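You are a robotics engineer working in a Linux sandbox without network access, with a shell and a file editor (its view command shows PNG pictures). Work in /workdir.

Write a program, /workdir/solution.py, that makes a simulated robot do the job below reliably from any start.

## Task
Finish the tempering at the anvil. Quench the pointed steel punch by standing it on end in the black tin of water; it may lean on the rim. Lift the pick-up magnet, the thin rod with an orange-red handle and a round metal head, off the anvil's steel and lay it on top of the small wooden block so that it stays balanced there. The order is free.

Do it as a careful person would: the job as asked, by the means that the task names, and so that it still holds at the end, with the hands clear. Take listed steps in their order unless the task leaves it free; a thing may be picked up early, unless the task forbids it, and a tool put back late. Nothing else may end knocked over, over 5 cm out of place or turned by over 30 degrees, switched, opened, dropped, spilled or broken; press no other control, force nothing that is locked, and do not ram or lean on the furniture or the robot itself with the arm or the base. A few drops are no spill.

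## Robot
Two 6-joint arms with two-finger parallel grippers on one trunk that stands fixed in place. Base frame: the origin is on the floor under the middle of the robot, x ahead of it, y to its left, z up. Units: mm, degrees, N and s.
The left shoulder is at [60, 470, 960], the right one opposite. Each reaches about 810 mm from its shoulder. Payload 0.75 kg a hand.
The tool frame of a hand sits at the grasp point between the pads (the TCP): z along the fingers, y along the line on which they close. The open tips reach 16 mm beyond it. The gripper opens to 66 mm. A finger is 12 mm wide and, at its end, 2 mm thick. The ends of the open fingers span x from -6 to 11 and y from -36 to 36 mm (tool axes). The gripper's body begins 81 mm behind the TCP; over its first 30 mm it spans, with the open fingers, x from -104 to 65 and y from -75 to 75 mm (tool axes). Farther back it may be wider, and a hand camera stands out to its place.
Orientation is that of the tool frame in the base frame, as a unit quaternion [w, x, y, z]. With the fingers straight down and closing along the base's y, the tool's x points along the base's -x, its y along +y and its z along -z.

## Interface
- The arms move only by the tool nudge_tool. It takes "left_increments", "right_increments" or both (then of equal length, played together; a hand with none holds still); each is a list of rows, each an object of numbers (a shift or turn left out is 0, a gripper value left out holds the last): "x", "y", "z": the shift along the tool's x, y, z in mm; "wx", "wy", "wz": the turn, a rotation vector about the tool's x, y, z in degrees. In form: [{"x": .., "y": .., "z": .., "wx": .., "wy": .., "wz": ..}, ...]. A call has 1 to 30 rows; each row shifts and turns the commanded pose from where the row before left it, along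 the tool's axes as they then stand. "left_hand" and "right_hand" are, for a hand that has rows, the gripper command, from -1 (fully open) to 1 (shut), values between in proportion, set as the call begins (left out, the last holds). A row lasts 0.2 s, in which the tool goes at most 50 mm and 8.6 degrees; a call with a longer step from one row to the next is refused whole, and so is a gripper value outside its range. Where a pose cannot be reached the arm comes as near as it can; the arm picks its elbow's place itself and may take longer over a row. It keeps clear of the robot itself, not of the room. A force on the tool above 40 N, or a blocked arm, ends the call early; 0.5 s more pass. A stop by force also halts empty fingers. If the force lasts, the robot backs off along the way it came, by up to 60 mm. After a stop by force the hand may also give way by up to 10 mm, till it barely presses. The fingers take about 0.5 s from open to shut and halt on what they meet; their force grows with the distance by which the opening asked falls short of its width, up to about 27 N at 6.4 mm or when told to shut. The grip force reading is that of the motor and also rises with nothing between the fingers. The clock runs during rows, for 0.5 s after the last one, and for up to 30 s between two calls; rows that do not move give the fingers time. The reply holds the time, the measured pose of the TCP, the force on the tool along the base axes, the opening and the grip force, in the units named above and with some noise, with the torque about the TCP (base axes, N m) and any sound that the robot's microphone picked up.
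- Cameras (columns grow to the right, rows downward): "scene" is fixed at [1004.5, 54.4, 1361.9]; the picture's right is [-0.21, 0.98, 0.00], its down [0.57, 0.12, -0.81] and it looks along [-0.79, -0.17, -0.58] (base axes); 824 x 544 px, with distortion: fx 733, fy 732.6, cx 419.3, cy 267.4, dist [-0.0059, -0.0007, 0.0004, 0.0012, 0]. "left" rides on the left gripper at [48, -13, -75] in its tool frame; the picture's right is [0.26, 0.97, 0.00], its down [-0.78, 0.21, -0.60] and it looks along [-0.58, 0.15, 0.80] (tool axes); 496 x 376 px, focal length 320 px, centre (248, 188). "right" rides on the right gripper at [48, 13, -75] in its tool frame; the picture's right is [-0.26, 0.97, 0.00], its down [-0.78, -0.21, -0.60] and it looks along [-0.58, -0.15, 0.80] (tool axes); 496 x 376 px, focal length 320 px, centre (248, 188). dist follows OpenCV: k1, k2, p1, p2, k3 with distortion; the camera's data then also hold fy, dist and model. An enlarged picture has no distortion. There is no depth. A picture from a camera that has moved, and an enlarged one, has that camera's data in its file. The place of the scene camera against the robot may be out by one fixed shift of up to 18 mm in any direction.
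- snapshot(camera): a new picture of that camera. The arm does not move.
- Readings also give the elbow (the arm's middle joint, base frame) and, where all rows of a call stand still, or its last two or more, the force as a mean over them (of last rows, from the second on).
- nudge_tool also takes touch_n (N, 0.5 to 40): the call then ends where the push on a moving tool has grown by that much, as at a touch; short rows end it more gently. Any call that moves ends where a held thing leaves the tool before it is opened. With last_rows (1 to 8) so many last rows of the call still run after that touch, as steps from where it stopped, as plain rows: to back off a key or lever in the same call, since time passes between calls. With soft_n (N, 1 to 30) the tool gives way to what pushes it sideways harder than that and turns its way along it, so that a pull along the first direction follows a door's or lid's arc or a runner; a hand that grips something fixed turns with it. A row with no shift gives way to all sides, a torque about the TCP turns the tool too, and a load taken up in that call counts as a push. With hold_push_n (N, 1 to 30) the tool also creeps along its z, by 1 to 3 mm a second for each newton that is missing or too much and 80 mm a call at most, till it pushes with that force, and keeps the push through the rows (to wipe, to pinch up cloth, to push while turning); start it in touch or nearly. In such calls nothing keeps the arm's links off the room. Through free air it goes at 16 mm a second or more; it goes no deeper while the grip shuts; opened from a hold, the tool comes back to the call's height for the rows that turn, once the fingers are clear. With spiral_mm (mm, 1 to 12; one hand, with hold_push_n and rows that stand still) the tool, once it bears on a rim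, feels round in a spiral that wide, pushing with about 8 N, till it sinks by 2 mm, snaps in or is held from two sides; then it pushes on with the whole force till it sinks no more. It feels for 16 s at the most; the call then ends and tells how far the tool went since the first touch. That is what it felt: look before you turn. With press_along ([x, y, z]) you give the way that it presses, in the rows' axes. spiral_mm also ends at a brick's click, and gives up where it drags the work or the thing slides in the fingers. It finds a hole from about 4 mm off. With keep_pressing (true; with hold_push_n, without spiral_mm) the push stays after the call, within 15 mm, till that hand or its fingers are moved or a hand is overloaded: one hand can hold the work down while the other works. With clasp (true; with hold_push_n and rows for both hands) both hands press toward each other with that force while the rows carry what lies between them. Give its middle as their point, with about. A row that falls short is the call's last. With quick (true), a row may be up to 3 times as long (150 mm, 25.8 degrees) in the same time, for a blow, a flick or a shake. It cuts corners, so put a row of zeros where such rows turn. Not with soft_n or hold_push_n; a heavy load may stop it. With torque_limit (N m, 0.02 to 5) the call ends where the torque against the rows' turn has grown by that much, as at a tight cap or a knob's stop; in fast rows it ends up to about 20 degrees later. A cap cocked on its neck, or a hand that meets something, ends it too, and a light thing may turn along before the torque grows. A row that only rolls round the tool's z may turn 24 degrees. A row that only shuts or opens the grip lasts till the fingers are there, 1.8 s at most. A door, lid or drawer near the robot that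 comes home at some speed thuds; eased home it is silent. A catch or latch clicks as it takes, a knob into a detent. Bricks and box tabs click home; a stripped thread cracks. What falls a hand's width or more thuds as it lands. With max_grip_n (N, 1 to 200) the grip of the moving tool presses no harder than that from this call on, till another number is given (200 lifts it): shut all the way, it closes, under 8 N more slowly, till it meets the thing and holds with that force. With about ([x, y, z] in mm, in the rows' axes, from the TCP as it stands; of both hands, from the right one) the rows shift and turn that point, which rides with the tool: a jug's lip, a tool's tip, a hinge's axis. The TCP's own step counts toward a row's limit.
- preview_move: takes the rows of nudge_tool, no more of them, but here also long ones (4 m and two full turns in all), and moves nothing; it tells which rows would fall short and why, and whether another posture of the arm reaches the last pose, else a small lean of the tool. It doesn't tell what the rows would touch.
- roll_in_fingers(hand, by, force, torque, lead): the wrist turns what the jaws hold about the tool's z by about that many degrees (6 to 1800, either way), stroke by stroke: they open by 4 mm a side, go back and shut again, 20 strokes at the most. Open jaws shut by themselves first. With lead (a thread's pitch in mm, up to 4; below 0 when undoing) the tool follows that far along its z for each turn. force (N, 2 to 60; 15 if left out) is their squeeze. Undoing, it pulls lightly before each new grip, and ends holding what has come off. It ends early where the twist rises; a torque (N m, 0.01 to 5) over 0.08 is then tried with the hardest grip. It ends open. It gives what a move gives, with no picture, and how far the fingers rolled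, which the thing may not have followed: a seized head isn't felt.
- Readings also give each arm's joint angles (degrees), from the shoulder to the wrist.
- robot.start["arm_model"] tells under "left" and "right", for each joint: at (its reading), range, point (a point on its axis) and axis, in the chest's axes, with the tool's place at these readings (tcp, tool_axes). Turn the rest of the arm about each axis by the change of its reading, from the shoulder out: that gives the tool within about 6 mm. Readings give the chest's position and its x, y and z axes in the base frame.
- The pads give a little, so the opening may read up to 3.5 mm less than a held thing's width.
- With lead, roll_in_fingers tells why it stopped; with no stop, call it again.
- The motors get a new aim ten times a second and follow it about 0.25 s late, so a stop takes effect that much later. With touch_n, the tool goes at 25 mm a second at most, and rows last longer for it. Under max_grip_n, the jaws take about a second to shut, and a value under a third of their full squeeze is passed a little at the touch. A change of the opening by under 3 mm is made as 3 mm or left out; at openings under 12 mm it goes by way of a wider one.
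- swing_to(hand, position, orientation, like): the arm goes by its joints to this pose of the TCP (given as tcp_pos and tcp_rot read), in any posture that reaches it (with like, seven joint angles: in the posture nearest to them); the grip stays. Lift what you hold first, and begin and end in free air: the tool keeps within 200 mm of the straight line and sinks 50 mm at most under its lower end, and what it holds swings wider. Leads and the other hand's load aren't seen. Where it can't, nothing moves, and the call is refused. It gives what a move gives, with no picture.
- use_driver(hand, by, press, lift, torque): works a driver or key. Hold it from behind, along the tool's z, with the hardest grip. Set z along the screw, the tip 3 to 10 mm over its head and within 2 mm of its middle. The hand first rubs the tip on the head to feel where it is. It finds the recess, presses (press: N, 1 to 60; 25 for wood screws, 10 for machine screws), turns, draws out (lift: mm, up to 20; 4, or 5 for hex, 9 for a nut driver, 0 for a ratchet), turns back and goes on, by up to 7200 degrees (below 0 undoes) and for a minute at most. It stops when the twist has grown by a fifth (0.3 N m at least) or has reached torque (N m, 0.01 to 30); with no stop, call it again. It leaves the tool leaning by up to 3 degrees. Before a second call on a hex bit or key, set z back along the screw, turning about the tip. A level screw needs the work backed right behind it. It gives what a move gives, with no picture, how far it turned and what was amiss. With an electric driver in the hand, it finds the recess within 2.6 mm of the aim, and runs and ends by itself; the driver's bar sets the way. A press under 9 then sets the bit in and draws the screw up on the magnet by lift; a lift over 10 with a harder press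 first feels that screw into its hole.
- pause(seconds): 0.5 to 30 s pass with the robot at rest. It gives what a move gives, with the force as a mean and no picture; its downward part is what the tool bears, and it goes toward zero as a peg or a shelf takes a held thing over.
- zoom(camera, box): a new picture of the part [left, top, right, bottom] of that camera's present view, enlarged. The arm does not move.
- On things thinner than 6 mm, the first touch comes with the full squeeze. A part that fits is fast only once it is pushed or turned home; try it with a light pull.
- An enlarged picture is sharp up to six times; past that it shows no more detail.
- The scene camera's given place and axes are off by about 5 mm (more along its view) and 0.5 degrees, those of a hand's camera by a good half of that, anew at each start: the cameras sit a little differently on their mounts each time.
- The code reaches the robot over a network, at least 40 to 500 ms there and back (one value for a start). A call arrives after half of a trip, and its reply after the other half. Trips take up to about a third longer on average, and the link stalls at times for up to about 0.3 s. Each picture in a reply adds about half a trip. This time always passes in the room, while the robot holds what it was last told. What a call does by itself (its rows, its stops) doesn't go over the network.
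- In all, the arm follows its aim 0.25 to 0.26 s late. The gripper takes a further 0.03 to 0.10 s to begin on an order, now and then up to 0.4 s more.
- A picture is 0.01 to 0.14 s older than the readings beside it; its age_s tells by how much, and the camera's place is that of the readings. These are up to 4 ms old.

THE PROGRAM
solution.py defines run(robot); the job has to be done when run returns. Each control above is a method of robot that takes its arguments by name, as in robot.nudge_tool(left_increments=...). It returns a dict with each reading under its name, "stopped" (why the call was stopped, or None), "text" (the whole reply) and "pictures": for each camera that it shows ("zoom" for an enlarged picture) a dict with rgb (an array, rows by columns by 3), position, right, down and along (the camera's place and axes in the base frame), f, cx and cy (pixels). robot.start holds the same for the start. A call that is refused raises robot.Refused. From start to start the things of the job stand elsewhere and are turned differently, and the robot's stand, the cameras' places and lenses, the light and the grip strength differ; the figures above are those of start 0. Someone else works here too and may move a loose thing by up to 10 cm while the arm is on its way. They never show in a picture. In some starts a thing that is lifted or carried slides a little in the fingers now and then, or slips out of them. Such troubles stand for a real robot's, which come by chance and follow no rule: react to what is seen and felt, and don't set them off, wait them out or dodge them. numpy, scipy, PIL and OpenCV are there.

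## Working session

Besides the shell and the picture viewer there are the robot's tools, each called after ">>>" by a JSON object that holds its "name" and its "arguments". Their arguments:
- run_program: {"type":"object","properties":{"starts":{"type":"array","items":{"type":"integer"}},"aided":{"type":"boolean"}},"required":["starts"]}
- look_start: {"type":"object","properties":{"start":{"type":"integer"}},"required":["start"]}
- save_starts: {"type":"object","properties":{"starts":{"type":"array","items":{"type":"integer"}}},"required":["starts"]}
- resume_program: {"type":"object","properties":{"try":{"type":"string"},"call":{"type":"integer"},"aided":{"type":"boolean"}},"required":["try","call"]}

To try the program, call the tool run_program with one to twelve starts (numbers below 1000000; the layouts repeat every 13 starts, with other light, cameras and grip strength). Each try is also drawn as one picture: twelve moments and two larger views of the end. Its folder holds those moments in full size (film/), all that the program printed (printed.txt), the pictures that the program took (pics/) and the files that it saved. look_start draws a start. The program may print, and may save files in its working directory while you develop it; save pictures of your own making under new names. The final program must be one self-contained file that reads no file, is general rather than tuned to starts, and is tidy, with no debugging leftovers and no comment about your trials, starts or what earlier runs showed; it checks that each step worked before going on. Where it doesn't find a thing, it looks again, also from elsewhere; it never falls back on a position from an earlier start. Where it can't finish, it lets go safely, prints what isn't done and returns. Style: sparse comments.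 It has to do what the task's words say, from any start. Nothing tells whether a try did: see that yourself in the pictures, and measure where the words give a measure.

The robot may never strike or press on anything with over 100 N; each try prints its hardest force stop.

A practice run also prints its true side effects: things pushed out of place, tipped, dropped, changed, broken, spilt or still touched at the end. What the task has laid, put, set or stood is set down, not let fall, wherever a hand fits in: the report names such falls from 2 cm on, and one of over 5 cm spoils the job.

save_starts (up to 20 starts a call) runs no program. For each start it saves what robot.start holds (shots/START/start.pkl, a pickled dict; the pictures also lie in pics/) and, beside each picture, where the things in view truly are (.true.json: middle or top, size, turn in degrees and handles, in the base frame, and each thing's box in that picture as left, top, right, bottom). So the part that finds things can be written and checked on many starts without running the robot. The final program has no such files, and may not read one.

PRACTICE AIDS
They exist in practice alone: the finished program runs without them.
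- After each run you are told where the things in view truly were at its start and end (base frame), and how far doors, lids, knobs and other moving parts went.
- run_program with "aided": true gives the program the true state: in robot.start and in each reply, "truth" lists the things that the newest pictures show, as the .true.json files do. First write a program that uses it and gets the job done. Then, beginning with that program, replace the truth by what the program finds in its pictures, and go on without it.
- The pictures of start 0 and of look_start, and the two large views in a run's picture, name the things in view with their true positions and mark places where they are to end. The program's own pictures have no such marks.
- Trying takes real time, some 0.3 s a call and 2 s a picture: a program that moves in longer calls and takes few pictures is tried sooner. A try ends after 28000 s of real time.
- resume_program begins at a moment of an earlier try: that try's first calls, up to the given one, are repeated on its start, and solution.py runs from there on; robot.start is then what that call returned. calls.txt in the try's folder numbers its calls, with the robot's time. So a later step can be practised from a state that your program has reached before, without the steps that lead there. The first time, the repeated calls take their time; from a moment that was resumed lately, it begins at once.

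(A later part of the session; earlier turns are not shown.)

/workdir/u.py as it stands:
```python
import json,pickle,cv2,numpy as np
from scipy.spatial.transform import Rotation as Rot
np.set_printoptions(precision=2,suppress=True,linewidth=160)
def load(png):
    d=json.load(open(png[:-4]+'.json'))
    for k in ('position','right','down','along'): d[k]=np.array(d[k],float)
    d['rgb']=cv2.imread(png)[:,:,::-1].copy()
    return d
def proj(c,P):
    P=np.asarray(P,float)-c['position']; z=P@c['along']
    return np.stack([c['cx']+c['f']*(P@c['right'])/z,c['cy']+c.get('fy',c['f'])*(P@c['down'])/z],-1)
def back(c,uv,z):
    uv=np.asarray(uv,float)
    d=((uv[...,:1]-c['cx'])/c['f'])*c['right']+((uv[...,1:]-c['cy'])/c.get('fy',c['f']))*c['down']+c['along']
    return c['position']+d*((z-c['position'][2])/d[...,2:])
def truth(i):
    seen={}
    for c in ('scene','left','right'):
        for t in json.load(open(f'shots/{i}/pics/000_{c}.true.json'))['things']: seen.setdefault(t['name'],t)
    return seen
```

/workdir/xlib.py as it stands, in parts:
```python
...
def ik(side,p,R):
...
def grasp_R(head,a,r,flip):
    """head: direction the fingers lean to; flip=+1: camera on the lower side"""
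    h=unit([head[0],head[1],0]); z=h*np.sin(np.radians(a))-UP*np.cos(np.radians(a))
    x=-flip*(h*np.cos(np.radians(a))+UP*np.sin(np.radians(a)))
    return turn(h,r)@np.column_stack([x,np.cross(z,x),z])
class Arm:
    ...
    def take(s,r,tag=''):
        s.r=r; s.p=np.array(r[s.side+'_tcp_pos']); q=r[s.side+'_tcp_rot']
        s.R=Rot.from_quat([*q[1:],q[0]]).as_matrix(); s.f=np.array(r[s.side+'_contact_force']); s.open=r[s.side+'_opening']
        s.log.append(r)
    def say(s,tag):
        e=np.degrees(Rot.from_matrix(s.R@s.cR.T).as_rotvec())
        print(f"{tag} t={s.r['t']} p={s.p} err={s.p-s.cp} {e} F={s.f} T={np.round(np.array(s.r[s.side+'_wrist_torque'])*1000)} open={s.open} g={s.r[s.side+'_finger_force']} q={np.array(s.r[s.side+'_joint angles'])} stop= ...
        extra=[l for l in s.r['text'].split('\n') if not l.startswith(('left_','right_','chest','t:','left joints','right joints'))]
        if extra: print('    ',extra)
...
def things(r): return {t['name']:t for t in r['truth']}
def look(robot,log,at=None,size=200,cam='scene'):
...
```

View /workdir/v/a.png

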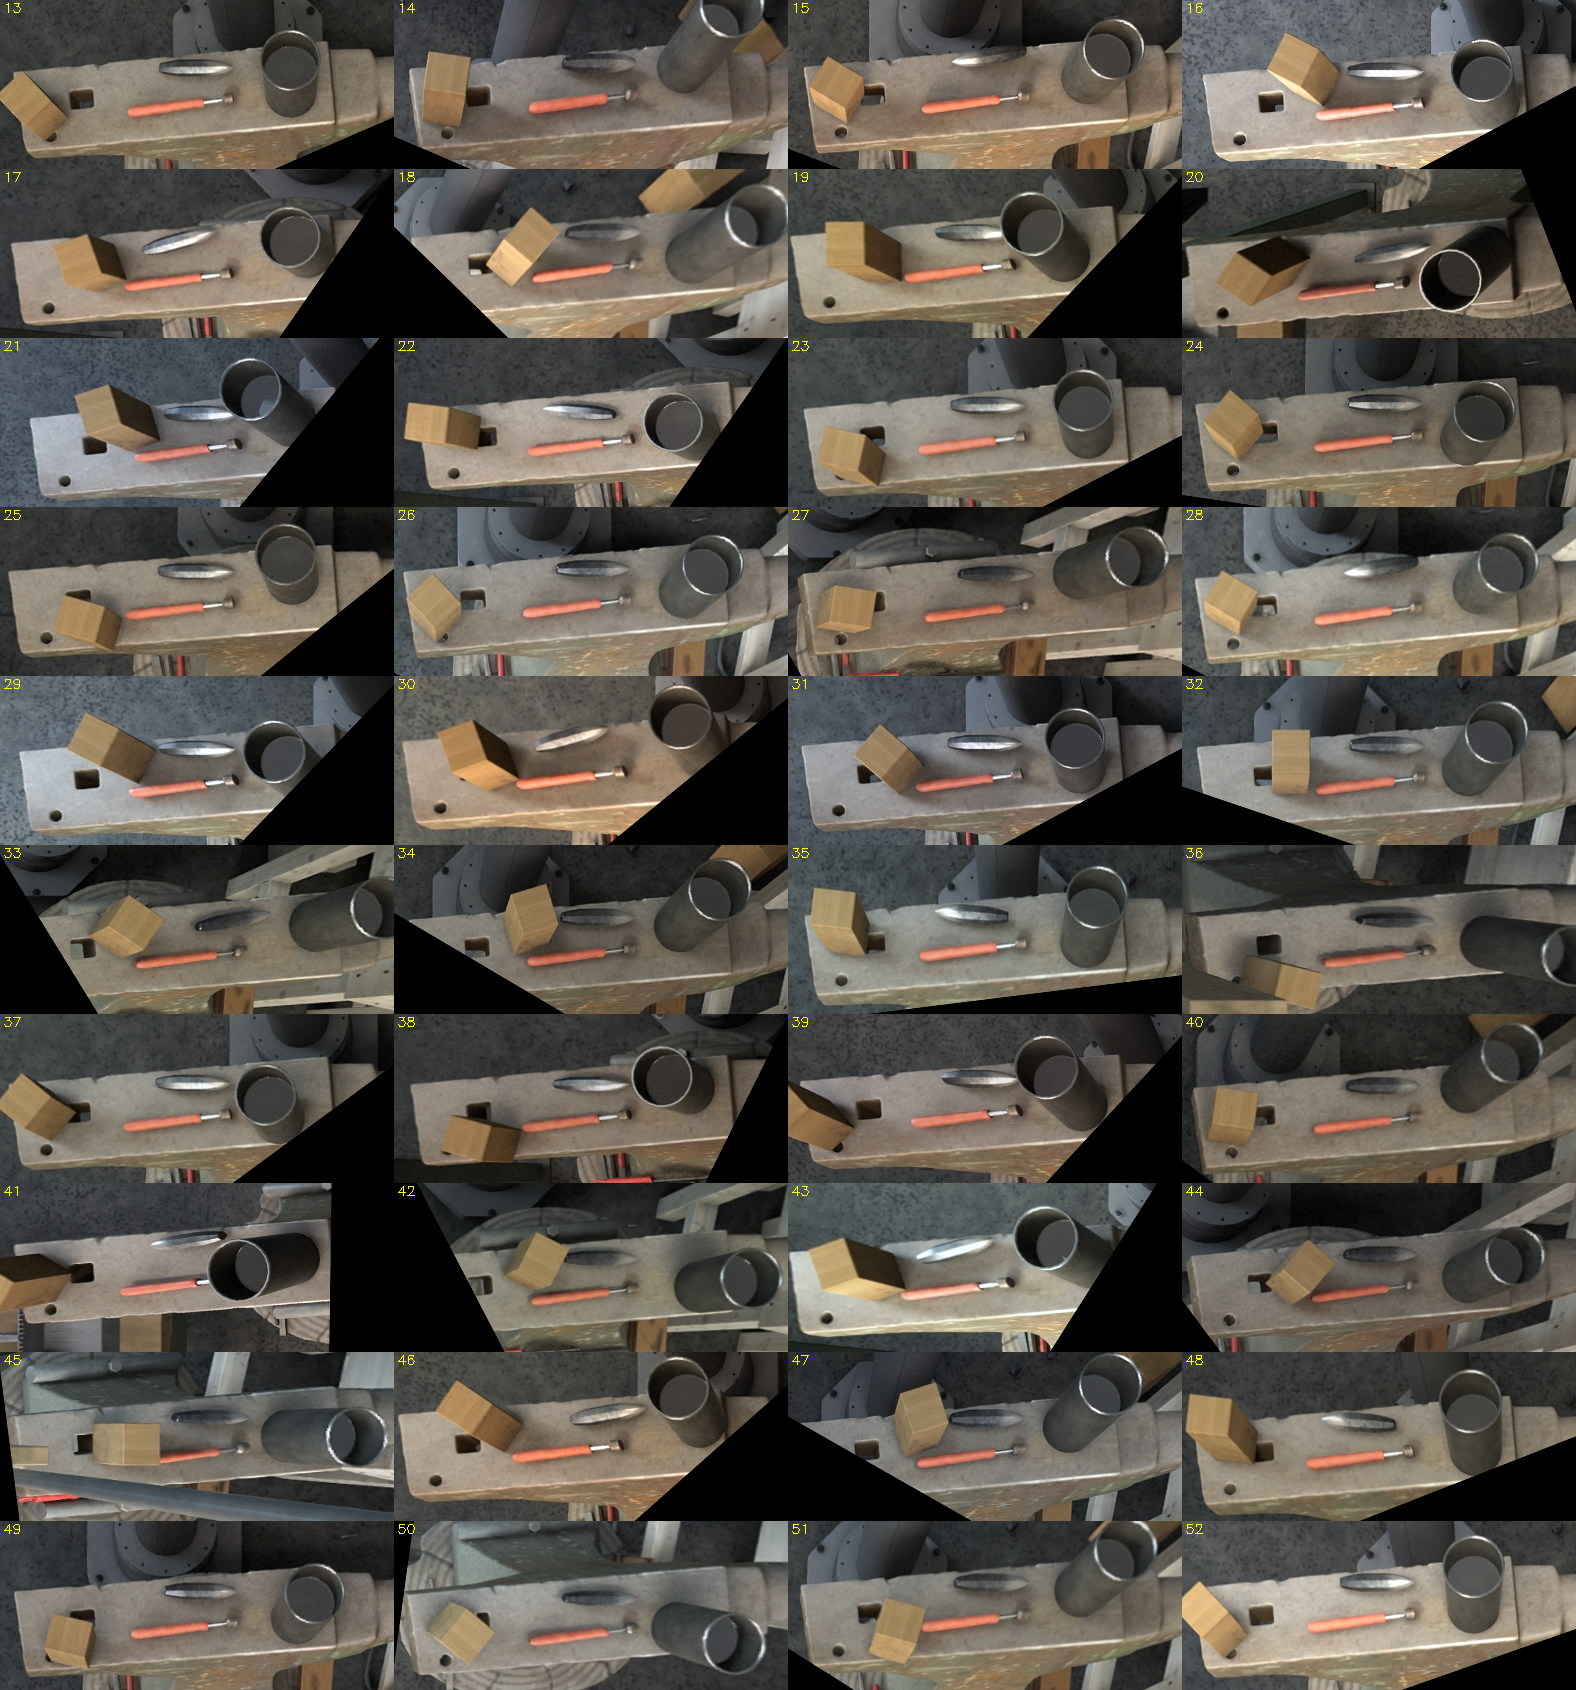

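```bash
cd /workdir; mkdir -p src; cat > src/a_base.py <<'E'
"""Lay the pick-up magnet on the block and stand the punch, point down, in the tin.

Units are mm, degrees, N and s. A pose is a pair (rotation matrix, position).
"""
import itertools

import cv2
import numpy as np
from scipy.spatial.transform import Rotation

UP = np.array([0.0, 0.0, 1.0])
SIDES = ("left", "right")


class Trouble(Exception):
    """A step went otherwise than planned."""


def unit(v):
    v = np.asarray(v, float)
    return v / np.linalg.norm(v, axis=-1, keepdims=True)


def spin(vector):
    return Rotation.from_rotvec(vector, degrees=True).as_matrix()


def spin_of(matrix):
    return Rotation.from_matrix(matrix).as_rotvec(degrees=True)


def about(axis, angle):
    return spin(np.multiply.outer(angle, np.eye(3)["xyz".index(axis)]))


def chain(a, b):
    return a[0] @ b[0], a[1] + (a[0] @ b[1][..., None])[..., 0]


def inverse(pose):
    back = np.swapaxes(pose[0], -1, -2)
    return back, -(back @ pose[1][..., None])[..., 0]


def carry(pose, points):
    return points @ np.swapaxes(pose[0], -1, -2) + pose[1][..., None, :]


def shifted(pose, shift):
    return pose[0], pose[1] + shift


def grid(*spans):
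    return np.array(list(itertools.product(*spans)), float)


def lathe(profile, sides=24, axis=0):
    """Corners of a turned body, from (place along the axis, distance of its flats)."""
    angle = (np.arange(sides) + 0.5) * 2 * np.pi / sides
    ring = np.column_stack([0 * angle, np.cos(angle), np.sin(angle)]) / np.cos(np.pi / sides)
    return np.roll(np.vstack([ring * r + [s, 0, 0] for s, r in profile]), axis, axis=1)


# Shapes, as convex parts. A rod lies along its x, from its blunt end; tin and block stand on z = 0.
PUNCH_LENGTH, PUNCH_RADIUS = 116.0, 11.0
MAGNET_LENGTH, MAGNET_RADIUS = 168.0, 7.8
TIN_RADIUS, TIN_WALL, TIN_HEIGHT = 42.0, 3.0, 88.0
BLOCK = np.array([55.0, 62.0, 60.0])
SHAPES = {
    "magnet": [lathe([(0, 3), (3, 5.8), (7, 7.2), (15, 7.5), (120, 6.5), (121, 6)], 16),
               lathe([(124, 3.5), (143, 3.5)], 12),
               lathe([(151, 4.5), (155, 8.3), (168, 8.3)], 16)],
    "block": [np.vstack([grid(*[(-h, h) for h in BLOCK / 2 - 1.0 + 1.0 * k]) for k in np.eye(3)])
              + UP * BLOCK[2] / 2],
    "tin": [lathe([(0, TIN_RADIUS - 0.5), (TIN_HEIGHT, TIN_RADIUS - 0.2)], 36, 2)],
    "punch": [np.vstack([lathe([(0, 5.2), (1.5, 6.3), (10, 8.0), (20, 9.8), (28, 11), (73, 11), (82, 10.4)], 8),
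                         lathe([(90, 9.5), (98, 8.1), (105, 6.3), (111, 3.5), (116, 0.2)], 16)])],
}
MIDDLE = {"magnet": np.array([84.0, 0, 0]), "punch": np.array([58.0, 0, 0]),
          "tin": np.zeros(3), "block": np.zeros(3)}
RISE = {"magnet": MAGNET_RADIUS, "punch": PUNCH_RADIUS, "tin": 0.0, "block": 0.0}
NAMES = tuple(SHAPES)


def resting(name, x, y, heading, level):
    """Pose of a thing that rests on a top at this level, with its middle at x, y."""
    turn = about("z", heading)
    middle = np.stack(np.broadcast_arrays(x, y, level + RISE[name]), -1)
    return turn, middle - turn @ MIDDLE[name]


def hand_parts(side, opening):
    """Convex parts of a hand in its tool frame: fingers, rail, cameras and wrist."""
    slices = ((16, -2, 7, 0, 2), (5, -6, 11, 1, 7), (-15, -14, 15, 3, 17), (-32, -22, 20, 5, 25),
              (-48, -29, 29, 7, 27), (-72, -20, 20, 7, 27))
    parts = [np.vstack([grid((x0, x1), (s * (opening / 2 + y0), s * (opening / 2 + y1)), (z,))
                        for z, x0, x1, y0, y1 in slices]) for s in (-1, 1)]
    lens = 13 if side == "right" else -13
    return parts + [grid((-20, 20), np.linspace(-75, 75, 7), (-97, -72)),
                    grid((30, 65), (lens - 10, lens + 10), (-93, -72)),
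                    grid((-108, -85, -62), (-25, 0, 25), (-135, -95)),
                    grid((-37, 30), (-30, 30), np.linspace(-230, -100, 5))]
E
cat > src/b_view.py <<'E'


class View:
    """One picture, with its colour and edge maps."""

    BINS = 12

    def __init__(self, picture):
        rgb = np.ascontiguousarray(picture["rgb"])
        self.focal = np.array([picture["f"], picture.get("fy", picture["f"])], float)
        self.centre = np.array([picture["cx"], picture["cy"]]) - 0.5
        if picture.get("dist") is not None:
            matrix = np.column_stack([np.vstack([np.diag(self.focal), [0, 0]]), [*self.centre, 1]])
            rgb = cv2.undistort(rgb, matrix, np.array(picture["dist"], float))
        axes = np.column_stack([picture[k] for k in ("right", "down", "along")])
        self.given = Rotation.from_matrix(axes).as_matrix(), np.array(picture["position"], float)
        self.pose = self.given
        self.size = np.array(rgb.shape[1::-1])
        self.hidden = np.zeros(rgb.shape[:2], np.uint8)
        lab = cv2.cvtColor(rgb.astype(np.float32) / 255, cv2.COLOR_RGB2Lab)
        self.lab = cv2.GaussianBlur(lab, (0, 0), 1.0)
        tone = self.lab * np.float32([1, 1.3, 1.3])
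        tone[..., 0] = 45 * np.log(tone[..., 0] + 12)
        self.slope = [cv2.Sobel(tone, cv2.CV_32F, *d) / 8 for d in ((1, 0), (0, 1))]
        self.edge_maps = {}

    def project(self, points, pose=None):
        turn, place = pose or self.pose
        local = (points - place) @ turn
        return local[..., :2] / np.maximum(local[..., 2:], 5.0) * self.focal + self.centre

    def depth(self, points):
        return (points - self.pose[1]) @ self.pose[0][:, 2]

    def pick(self, image, pixels):
        u, v = np.moveaxis(np.clip(np.rint(pixels), 0, self.size - 1).astype(np.int32), -1, 0)
        return image[v, u]

    def shows(self, pixels, hidden=None):
        inside = ((pixels > 3) & (pixels < self.size - 4)).all(-1)
        return inside & (self.pick(self.hidden if hidden is None else hidden, pixels) == 0)

    def cover(self, mask, points, margin):
        """Paint a convex body, grown by some pixels, into a mask."""
        depth = self.depth(points)
        front, back = points[depth > 8], points[depth <= 8]
        if not len(front):
            return
        if len(back):
            share = (self.depth(front)[:, None] - 8) / (self.depth(front)[:, None] - self.depth(back))
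            front = np.vstack([front, (front[:, None] + share[..., None] * (back - front[:, None])).reshape(-1, 3)])
        hull = cv2.convexHull(np.clip(self.project(front), -2e4, 2e4).astype(np.int32))
        cv2.fillConvexPoly(mask, hull, 1)
        if margin >= 1:
            cv2.polylines(mask, [hull], True, 1, int(2 * margin))

    def crossing(self, gx, gy, normal):
        """Strength, 0 to 1, of an edge that runs across this normal."""
        nx, ny = normal[..., :1], normal[..., 1:]
        across = np.linalg.norm(gx * nx + gy * ny, axis=-1)
        along = np.linalg.norm(gx * ny - gy * nx, axis=-1)
        edge = np.maximum(across - along, 0) ** 2
        return edge / (edge + 1.5 ** 2), across

    def edges(self, pixels, normal, slack):
        """Edge strength within some pixels of these places."""
        if slack not in self.edge_maps:
            angles = np.arange(self.BINS) * np.pi / self.BINS
            maps = [self.crossing(*self.slope, np.float32([np.cos(a), np.sin(a)]))[0] for a in angles]
            wide = [cv2.dilate(m, np.ones((2 * (slack // 2) + 1,) * 2)) for m in maps]
            self.edge_maps[slack] = np.stack([cv2.GaussianBlur(m, (0, 0), 0.3 + slack / 2.5) for m in wide])
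        way = np.rint(np.arctan2(normal[..., 1], normal[..., 0]) * self.BINS / np.pi).astype(int) % self.BINS
        u, v = np.moveaxis(np.clip(np.rint(pixels), 0, self.size - 1).astype(np.int32), -1, 0)
        return self.edge_maps[slack][way, v, u]

    def nearest_edges(self, pixels, normal, reach):
        """For each place the best edge along its normal: where it lies and how clear it is."""
        steps = np.linspace(-reach, reach, int(4 * reach) + 1)
        lines = (pixels[:, None] + steps[:, None] * normal[:, None]).astype(np.float32)
        gx, gy = (cv2.remap(g, lines[..., 0], lines[..., 1], cv2.INTER_LINEAR) for g in self.slope)
        clear, steep = self.crossing(gx, gy, normal[:, None])
        peak = np.pad((steep[:, 1:-1] >= steep[:, :-2]) & (steep[:, 1:-1] > steep[:, 2:]), ((0, 0), (1, 1)))
        best = np.argmax(peak * clear * np.exp(-0.7 * (steps / reach) ** 2), axis=1)
        rows = np.arange(len(pixels))
        return lines[rows, best], (clear * peak)[rows, best]

    def trace(self, loop, pose, spacing):
        """Evenly spaced points of a closed line on a thing, with their outward normals in the picture."""
        loop = np.vstack([loop, loop[:1]])
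        flat = self.project(carry(pose, loop))
        step = np.diff(flat, axis=0)
        length = np.r_[0, np.cumsum(np.linalg.norm(step, axis=1) + 1e-6)]
        count = int(np.clip(length[-1] / spacing, 6, 160))
        at = (np.arange(count) + 0.5) * length[-1] / count
        k = np.searchsorted(length, at) - 1
        share = (at - length[k]) / (length[k + 1] - length[k])
        depth = np.maximum(self.depth(carry(pose, loop)), 5.0)
        share = share * depth[k] / (share * depth[k] + (1 - share) * depth[k + 1])
        normal = unit(step[k, ::-1] * [1, -1] + 1e-9)
        return loop[k] + share[:, None] * (loop[k + 1] - loop[k]), normal

    def outline(self, name, pose, spacing=4.0):
        """Points of a thing's visible edges in its own frame, their normals, and the part they bound."""
        points, normals, parts = [], [], []
        loops = []
        for part in SHAPES[name]:
            flat = self.project(carry(pose, part)).astype(np.float32)
            loops.append(part[cv2.convexHull(flat, returnPoints=False)[:, 0]])
        if name == "tin":
            loops += [lathe([(TIN_HEIGHT, r)], 36, 2) for r in (TIN_RADIUS - 0.2, TIN_RADIUS - TIN_WALL)]
        for k, loop in enumerate(loops):
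            p, n = self.trace(loop, pose, spacing)
            keep = np.ones(len(p), bool)
            if name == "tin" and k == 1:
                keep = np.einsum("ij,ij->i", p[:, :2], (carry(inverse(pose), self.pose[1][None]) - p)[:, :2]) > 0
            points.append(p[keep])
            normals.append(n[keep])
            parts.append(np.full(keep.sum(), k))
        return np.vstack(points), np.vstack(normals), np.concatenate(parts)

    def masked_by(self, poses, name=None):
        """What is hidden, with the things that stand before the named one, or with all of them."""
        mask = self.hidden.copy()
        away = {n: np.linalg.norm(carry(p, MIDDLE[n][None])[0] - self.pose[1]) - 2 * p[1][2] for n, p in poses.items()}
        for other, pose in poses.items():
            if other != name and (name is None or away[other] < away[name]):
                for part in SHAPES[other]:
                    self.cover(mask, carry(pose, part), 3)
        return mask

    def top_colour(self, poses, level):
        """Colour of the anvil's face, taken round the things that rest on it."""
        rings = [carry(p, lathe([(0, 48 if n in ("tin", "block") else 22)], 24, 2) + MIDDLE[n])
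                 for n, p in poses.items() if p[1][2] < level + 20]
        if not rings:
            return None
        pixels = self.project(np.vstack(rings) * [1, 1, 0] + UP * level)
        colours = self.pick(self.lab, pixels[self.shows(pixels, self.masked_by(poses))])
        if len(colours) < 6:
            return None
        return np.median(colours[colours[:, 0] >= np.percentile(colours[:, 0], 35)], axis=0)

    def like_top(self, colour):
        tint = self.lab[..., 1:] / (self.lab[..., :1] + 16) - colour[1:] / (colour[0] + 16)
        shade = np.log((self.lab[..., 0] + 16) / (colour[0] + 16))
        return np.exp(-0.5 * ((tint ** 2).sum(-1) / 0.075 ** 2 + (shade / 0.25) ** 2))

    def like_thing(self, name, colour):
        """Map, 0 to 1, of how well each pixel's colour suits a thing."""
        light, a, b = np.moveaxis(self.lab, -1, 0)
        chroma, hue = np.hypot(a, b) / (light + 16), np.degrees(np.arctan2(b, a))
        if name == "magnet":
            return np.clip((chroma - 0.2) / 0.25, 0, 1) * np.clip((24 - np.abs(hue - 40)) / 8, 0, 1)
        if name == "block":
            return np.clip((chroma - 0.22) / 0.15, 0, 1) * np.clip((24 - np.abs(hue - 77)) / 8, 0, 1)
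        grey = np.clip((0.32 - chroma) / 0.1, 0, 1)
        return grey if colour is None else grey * (1 - self.like_top(colour))

    def search(self, name, poses, level, area):
        """Likely resting places of a thing within an area (x0, x1, y0, y1), best first."""
        colour = self.top_colour(poses, level)
        own = self.like_thing(name, colour).astype(np.float32)
        top = None if colour is None else self.like_top(colour)
        hidden = self.masked_by({n: p for n, p in poses.items() if name == "punch" or n == "tin"})
        step = {"magnet": 3.0, "punch": 3.0, "block": 4.0, "tin": 3.0}[name]
        spots = grid(np.arange(area[0], area[1], step), np.arange(area[2], area[3], step), (level,))
        core = {"magnet": 8, "punch": 11, "block": 45, "tin": 60}[name] * UP
        pixels = self.project(spots + core)
        scale = self.focal[0] / np.median(np.linalg.norm(spots - self.pose[1], axis=1))
        blur = cv2.GaussianBlur(own, (0, 0), 2.5 * scale)
        keep = self.shows(pixels, hidden) & (self.pick(blur, pixels) > 0.3)
        if top is not None and name in ("punch", "tin"):
            near = cv2.blur(top, (int(scale * (50 if name == "punch" else 130)),) * 2)
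            keep &= self.pick(near, self.project(spots)) > 0.12
        spots = spots[keep]
        turns = {"magnet": np.arange(0, 360, 4.0), "punch": np.arange(0, 360, 5.0),
                 "block": np.arange(0, 180, 10.0), "tin": [0.0]}[name]
        slack = int(np.clip(round(2.2 * scale), 2, 5))
        found = []
        cells, cell_of = np.unique(spots[:, :2] // 120, axis=0, return_inverse=True)
        for k, heading in itertools.product(range(len(cells)), turns):
            here = spots[cell_of.ravel() == k]
            mean = here.mean(0)
            pose = resting(name, mean[0], mean[1], heading, level)
            points, normal, part = self.outline(name, pose, 6.0 * scale)
            if name == "magnet":
                here = here + pose[0][:, 0] * 15
            pixels = self.project(carry(pose, points) + (here - mean)[:, None])
            seen = self.shows(pixels, hidden)
            merit = self.edges(pixels, normal, slack)
            inner = self.pick(own, pixels - 4 * scale * normal)
            outer = pixels + 4 * scale * normal
            if top is None or name in ("magnet", "block"):
                step_up = inner - self.pick(own, outer)
            else:
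                step_up = inner * (0.4 + 0.6 * self.pick(top, outer))
            merit = np.where(part == 0, (merit + step_up) / 2, merit * 0.8)
            score = (merit * seen + 0.3 * ~seen).mean(1) * (seen.mean(1) > 0.4)
            best = np.argmax(score)
            found.append((score[best], *here[best, :2], heading))
        chosen = []
        for score, x, y, heading in sorted(found, reverse=True):
            if all(np.hypot(x - c[1], y - c[2]) > 30 or (name in ("punch", "magnet") and np.cos(
                    np.radians(heading - c[3])) < 0.5) for c in chosen):
                chosen.append((score, x, y, heading))
            if len(chosen) == 4:
                break
        return chosen
E
cat > t_search.py <<'E'
import sys,time
exec(open('src/a_base.py').read()); exec(open('src/b_view.py').read())
from u import load,truth
np.set_printoptions(precision=2,suppress=True,linewidth=160)
def true_places(T):
    m=T['magnet handle']; h=unit(m['axis']); c=np.array(T['pick-up magnet']['centre'])-h*36.5
    return {'magnet':(c[0],c[1],np.degrees(np.arctan2(h[1],h[0]))),'block':(*T['timber block']['centre'][:2],T['timber block']['yaw']),'tin':(*T['old tin']['centre'][:2],0),'punch':(*T['stout centre punch']['centre'][:2],T['stout centre punch']['yaw'])}
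if __name__=='__main__':
  for i in map(int,sys.argv[1:]):
    v=View(load(f'shots/{i}/pics/000_scene.png')); TP=true_places(truth(i)); poses={}; t=time.time(); line=f'{i}:'
    for n in NAMES:
        c=v.search(n,poses,720.,(330,700,-430,350))
        if not c: line+=f' {n} NONE'; continue
        s,x,y,h=c[0]; per={'block':180,'tin':1e-3}.get(n,360)
        d=np.hypot(x-TP[n][0],y-TP[n][1]); dh=(h-TP[n][2]+per/2)%per-per/2
        line+=f" {n} {s:.2f}/{c[1][0] if len(c)>1 else 0:.2f} d{d:.0f} h{dh:.0f}{' BAD' if d>35 or abs(dh)>20 else ''} |"
        poses[n]=resting(n,x,y,h,720.)
    print(line,f'{time.time()-t:.1f}s',flush=True)
E
(python3 t_search.py $(seq 0 26) > v/s1.txt & python3 t_search.py $(seq 27 52) > v/s2.txt; wait); cat v/s1.txt v/s2.txt
```

```text
0: magnet 0.82/0.66 d8 h3 | block 0.90/0.36 d6 h-3 | tin 0.68/0.35 d8 h0 | punch 0.62/0.60 d6 h0 | 3.3s
1: magnet 0.82/0.71 d3 h-1 | block 0.78/0.51 d2 h-1 | tin 0.77/0.40 d4 h0 | punch 0.77/0.75 d2 h0 | 4.8s
2: magnet 0.79/0.70 d18 h-1 | block 0.93/0.43 d30 h1 | tin 0.74/0.37 d14 h0 | punch 0.60/0.59 d22 h-4 | 3.1s
3: magnet 0.82/0.69 d8 h-1 | block 0.83/0.43 d8 h-3 | tin 0.78/0.45 d8 h0 | punch 0.79/0.77 d9 h0 | 4.4s
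4: magnet 0.83/0.73 d10 h-1 | block 0.94/0.34 d12 h0 | tin 0.72/0.35 d8 h0 | punch 0.65/0.65 d11 h-1 | 2.8s
5: magnet 0.68/0.57 d12 h-1 | block 0.81/0.24 d14 h1 | tin 0.66/0.41 d8 h0 | punch 0.72/0.71 d14 h0 | 4.2s
6: magnet 0.75/0.67 d7 h3 | block 0.82/0.50 d5 h0 | tin 0.75/0.41 d7 h0 | punch 0.73/0.72 d3 h0 | 3.2s
7: magnet 0.85/0.68 d12 h-1 | block 0.81/0.51 d10 h4 | tin 0.75/0.39 d14 h0 | punch 0.78/0.75 d10 h-1 | 3.1s
8: magnet 0.82/0.65 d12 h-1 | block 0.83/0.41 d14 h3 | tin 0.77/0.44 d15 h0 | punch 0.71/0.70 d212 h15 BAD | 3.2s
9: magnet 0.83/0.70 d5 h3 | block 0.92/0.29 d8 h-3 | tin 0.65/0.35 d2 h0 | punch 0.73/0.68 d3 h-1 | 2.5s
10: magnet 0.82/0.70 d6 h-1 | block 0.89/0.32 d4 h3 | tin 0.73/0.39 d5 h0 | punch 0.72/0.68 d7 h0 | 3.5s
11: magnet 0.80/0.68 d7 h-1 | block 0.61/0.43 d3 h0 | tin 0.73/0.46 d6 h0 | punch 0.75/0.73 d3 h0 | 5.7s
12: magnet 0.72/0.64 d15 h3 | block 0.67/0.27 d10 h6 | tin 0.77/0.43 d11 h0 | punch 0.74/0.71 d13 h0 | 5.6s
13: magnet 0.83/0.68 d7 h-1 | block 0.89/0.32 d7 h-3 | tin 0.72/0.38 d8 h0 | punch 0.75/0.71 d9 h0 | 3.4s
14: magnet 0.81/0.69 d12 h3 | block 0.80/0.33 d7 h-1 | tin 0.68/0.42 d11 h0 | punch 0.61/0.61 d346 h25 BAD | 5.7s
15: magnet 0.80/0.65 d11 h-1 | block 0.94/0.39 d9 h1 | tin 0.66/0.40 d13 h0 | punch 0.66/0.64 d14 h1 | 4.7s
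16: magnet 0.66/0.50 d9 h-1 | block 0.82/0.27 d6 h-3 | tin 0.61/0.37 d13 h0 | punch 0.67/0.66 d9 h0 | 3.5s
17: magnet 0.82/0.72 d10 h-1 | block 0.95/0.34 d10 h0 | tin 0.70/0.37 d4 h0 | punch 0.75/0.73 d9 h4 | 2.9s
18: magnet 0.78/0.68 d14 h-1 | block 0.89/0.71 d11 h1 | tin 0.69/0.41 d15 h0 | punch 0.67/0.65 d13 h0 | 4.3s
19: magnet 0.82/0.75 d22 h3 | block 0.94/0.35 d25 h0 | tin 0.73/0.37 d15 h0 | punch 0.72/0.71 d26 h0 | 2.6s
20: magnet 0.81/0.67 d23 h-1 | block 0.79/0.67 d24 h4 | tin 0.77/0.41 d19 h0 | punch 0.74/0.73 d20 h-1 | 5.6s
21: magnet 0.76/0.62 d11 h3 | block 0.57/0.24 d11 h3 | tin 0.66/0.39 d6 h0 | punch 0.67/0.66 d5 h0 | 3.1s
22: magnet 0.83/0.70 d7 h-1 | block 0.90/0.31 d7 h-3 | tin 0.72/0.39 d8 h0 | punch 0.75/0.73 d13 h-1 | 2.9s
23: magnet 0.83/0.68 d4 h3 | block 0.86/0.29 d4 h3 | tin 0.72/0.37 d6 h0 | punch 0.73/0.69 d7 h5 | 3.9s
24: magnet 0.82/0.69 d10 h-1 | block 0.94/0.39 d10 h0 | tin 0.70/0.39 d8 h0 | punch 0.68/0.66 d10 h0 | 4.4s
25: magnet 0.84/0.70 d11 h-1 | block 0.88/0.33 d14 h-4 | tin 0.70/0.40 d9 h0 | punch 0.80/0.78 d15 h0 | 3.5s
26: magnet 0.82/0.72 d13 h-1 | block 0.75/0.45 d13 h-3 | tin 0.71/0.46 d16 h0 | punch 0.77/0.74 d17 h0 | 5.4s
27: magnet 0.79/0.69 d11 h-1 | block 0.85/0.57 d9 h-1 | tin 0.72/0.42 d13 h0 | punch 0.71/0.70 d12 h0 | 4.9s
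28: magnet 0.80/0.70 d5 h-1 | block 0.84/0.46 d1 h1 | tin 0.68/0.47 d6 h0 | punch 0.69/0.67 d7 h1 | 5.3s
29: magnet 0.76/0.63 d5 h-1 | block 0.80/0.25 d4 h-3 | tin 0.64/0.42 d6 h0 | punch 0.69/0.68 d0 h0 | 5.1s
30: magnet 0.73/0.66 d14 h-1 | block 0.88/0.35 d17 h0 | tin 0.58/0.35 d12 h0 | punch 0.61/0.60 d19 h-1 | 2.6s
31: magnet 0.84/0.73 d7 h-1 | block 0.68/0.27 d6 h1 | tin 0.68/0.41 d7 h0 | punch 0.70/0.68 d11 h0 | 5.0s
32: magnet 0.83/0.73 d7 h-1 | block 0.75/0.50 d4 h0 | tin 0.70/0.39 d10 h0 | punch 0.73/0.69 d5 h0 | 4.1s
33: magnet 0.81/0.65 d11 h-1 | block 0.84/0.59 d6 h4 | tin 0.74/0.41 d14 h0 | punch 0.75/0.72 d6 h-1 | 3.5s
34: magnet 0.84/0.68 d5 h-1 | block 0.83/0.69 d4 h3 | tin 0.71/0.39 d6 h0 | punch 0.74/0.73 d303 h-140 BAD | 3.5s
35: magnet 0.83/0.70 d7 h-1 | block 0.78/0.29 d6 h-3 | tin 0.70/0.35 d5 h0 | punch 0.69/0.63 d5 h-1 | 3.6s
36: magnet 0.83/0.68 d11 h3 | block 0.60/0.38 d11 h3 | tin 0.77/0.42 d16 h0 | punch 0.77/0.76 d5 h0 | 4.2s
37: magnet 0.83/0.71 d9 h-1 | block 0.92/0.31 d14 h0 | tin 0.70/0.40 d7 h0 | punch 0.73/0.71 d11 h0 | 3.2s
38: magnet 0.81/0.77 d4 h-1 | block 0.87/0.45 d3 h-4 | tin 0.76/0.50 d7 h0 | punch 0.76/0.75 d7 h5 | 3.8s
39: magnet 0.82/0.69 d11 h-1 | block 0.93/0.31 d13 h-3 | tin 0.70/0.38 d10 h0 | punch 0.70/0.67 d17 h0 | 3.1s
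40: magnet 0.83/0.65 d3 h-1 | block 0.88/0.48 d2 h-1 | tin 0.75/0.44 d2 h0 | punch 0.76/0.74 d5 h0 | 4.7s
41: magnet 0.69/0.62 d21 h-1 | block 0.84/0.38 d18 h1 | tin 0.81/0.41 d14 h0 | punch 0.67/0.66 d17 h-4 | 3.0s
42: magnet 0.82/0.68 d9 h3 | block 0.77/0.54 d7 h-3 | tin 0.79/0.43 d8 h0 | punch 0.68/0.67 d4 h0 | 4.2s
43: magnet 0.63/0.59 d21 h-1 | block 0.90/0.26 d27 h0 | tin 0.67/0.41 d16 h0 | punch 0.68/0.67 d28 h-1 | 2.5s
44: magnet 0.81/0.73 d4 h-1 | block 0.70/0.37 d8 h1 | tin 0.75/0.46 d7 h0 | punch 0.73/0.71 d10 h0 | 4.9s
45: magnet 0.66/0.58 d19 h-1 | block 0.67/0.22 d13 h0 | tin 0.73/0.44 d16 h0 | punch 0.71/0.70 d15 h0 | 5.4s
46: magnet 0.82/0.69 d19 h-1 | block 0.88/0.44 d22 h4 | tin 0.72/0.36 d16 h0 | punch 0.69/0.65 d22 h-1 | 3.3s
47: magnet 0.84/0.69 d8 h-1 | block 0.66/0.59 d9 h3 | tin 0.73/0.42 d9 h0 | punch 0.68/0.67 d8 h0 | 3.5sTraceback (most recent call last):
  File "/workdir/t_search.py", line 10, in <module>
    v=View(load(f'shots/{i}/pics/000_scene.png')); TP=true_places(truth(i)); poses={}; t=time.time(); line=f'{i}:'
                                                      ~~~~~~~~~~~^^^^^^^^^^
  File "/workdir/t_search.py", line 6, in true_places
    m=T['magnet handle']; h=unit(m['axis']); c=np.array(T['pick-up magnet']['centre'])-h*36.5
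      ~^^^^^^^^^^^^^^^^^
KeyError: 'magnet handle'
```

```bash
cd /workdir; cat > e.py <<'E'
def fk(side,q):
    sg=-1 if side=='left' else 1
    S=np.array([60,-470*sg,960.]); Z=turn(UP,sg*q[0]); Y=lambda a: turn([0,1,0],a)
    R=Z@Y(q[1]); p=S+R@[59.5,0,300]; R=R@Y(q[3]); p=p+R@[0,0,300]
    R=R@turn(UP,sg*q[4])@Y(q[5])@turn(UP,sg*q[6]); return p+R@[0,0,200],R
def jgo(A,q1):
    q0=ik(A.side,A.cp,A.cR); n=2
    while True:
        P=[fk(A.side,q0+(q1-q0)*t) for t in np.linspace(0,1,n+1)]
        rows=[np.r_[a[1].T@(b[0]-a[0]),Rot.from_matrix(a[1].T@b[1]).as_rotvec(degrees=True)] for a,b in zip(P,P[1:])]
        if max(max(np.linalg.norm(r[:3])/35,np.linalg.norm(r[3:])/8) for r in rows)<1: break
        n+=1
    rows=[dict(zip(('x','y','z','wx','wy','wz'),map(float,r))) for r in rows]+[{}]*2
    for i in range(0,len(rows),30):
        r=A.robot.nudge_tool(**{A.side+'_increments':rows[i:i+30]}); A.take(r)
        if r['stopped']: print('STOP',r['stopped'])
    A.cp,A.cR=P[-1]; r['qc']=q1; r['q0']=q0; r['side']=A.side; A.say('jgo')
def run(robot):
    log=[robot.start]
    try: body(robot,log)
    finally: pickle.dump(log,open('log.pkl','wb'))
def body(robot,log):
    T=things(robot.start); A=Arm(robot,'right',log); L=Arm(robot,'left',log)
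    rng=np.random.default_rng(int(robot.start['pictures']['scene']['position'][0]))
    park={'left':np.array([10,0,0,85,0,90,10.]),'right':np.array([25,0,0,85,0,90,25.])}
    mid=np.array(T['pick-up magnet']['centre']); tin=np.array(T['old tin']['centre']); blk=np.array(T['timber block']['centre'])
    for a,o in ((A,L),(L,A)):
        jgo(o,park[o.side]); k=0
        while k<16:
            hd=rng.uniform(-20,110)*(1 if a is A else -1); pitch=rng.uniform(0,50); flip=rng.choice([-1,1])
            R=grasp_R([np.cos(np.radians(hd)),np.sin(np.radians(hd))],pitch,rng.uniform(-15,15),flip)
            tgt=mid+(rng.uniform(0.0,0.6)*((tin if (a is L or rng.random()<0.3) else blk)-mid))
            d=R@unit([-0.36,0,0.93]); cam=tgt-d*rng.uniform(200,330); p=cam-R@[48,0,-75]
            q=ik(a.side,p,R)
            if q is None or p[2]<870 or p[2]>1050 or p[0]<290 or q[1]>66 or q[3]<30 or not 15<q[5]<110 or abs(q[6])>165 or abs(q[4])>100 or d[2]>-0.5: continue
            if (p-200*R[:,2])[0]<250 and (p-200*R[:,2])[2]<960: continue
            if (p+R@[-104,0,-95])[2]<850: continue
            q0=ik(a.side,a.cp,a.cR)
            if min(fk(a.side,q0+(q-q0)*t)[0][2] for t in np.linspace(0,1,9))<860: continue
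            jgo(a,q); look(robot,log,cam=a.side); k+=1
E
cat xlib.py e.py > solution.py
```

```text
(no output)
```

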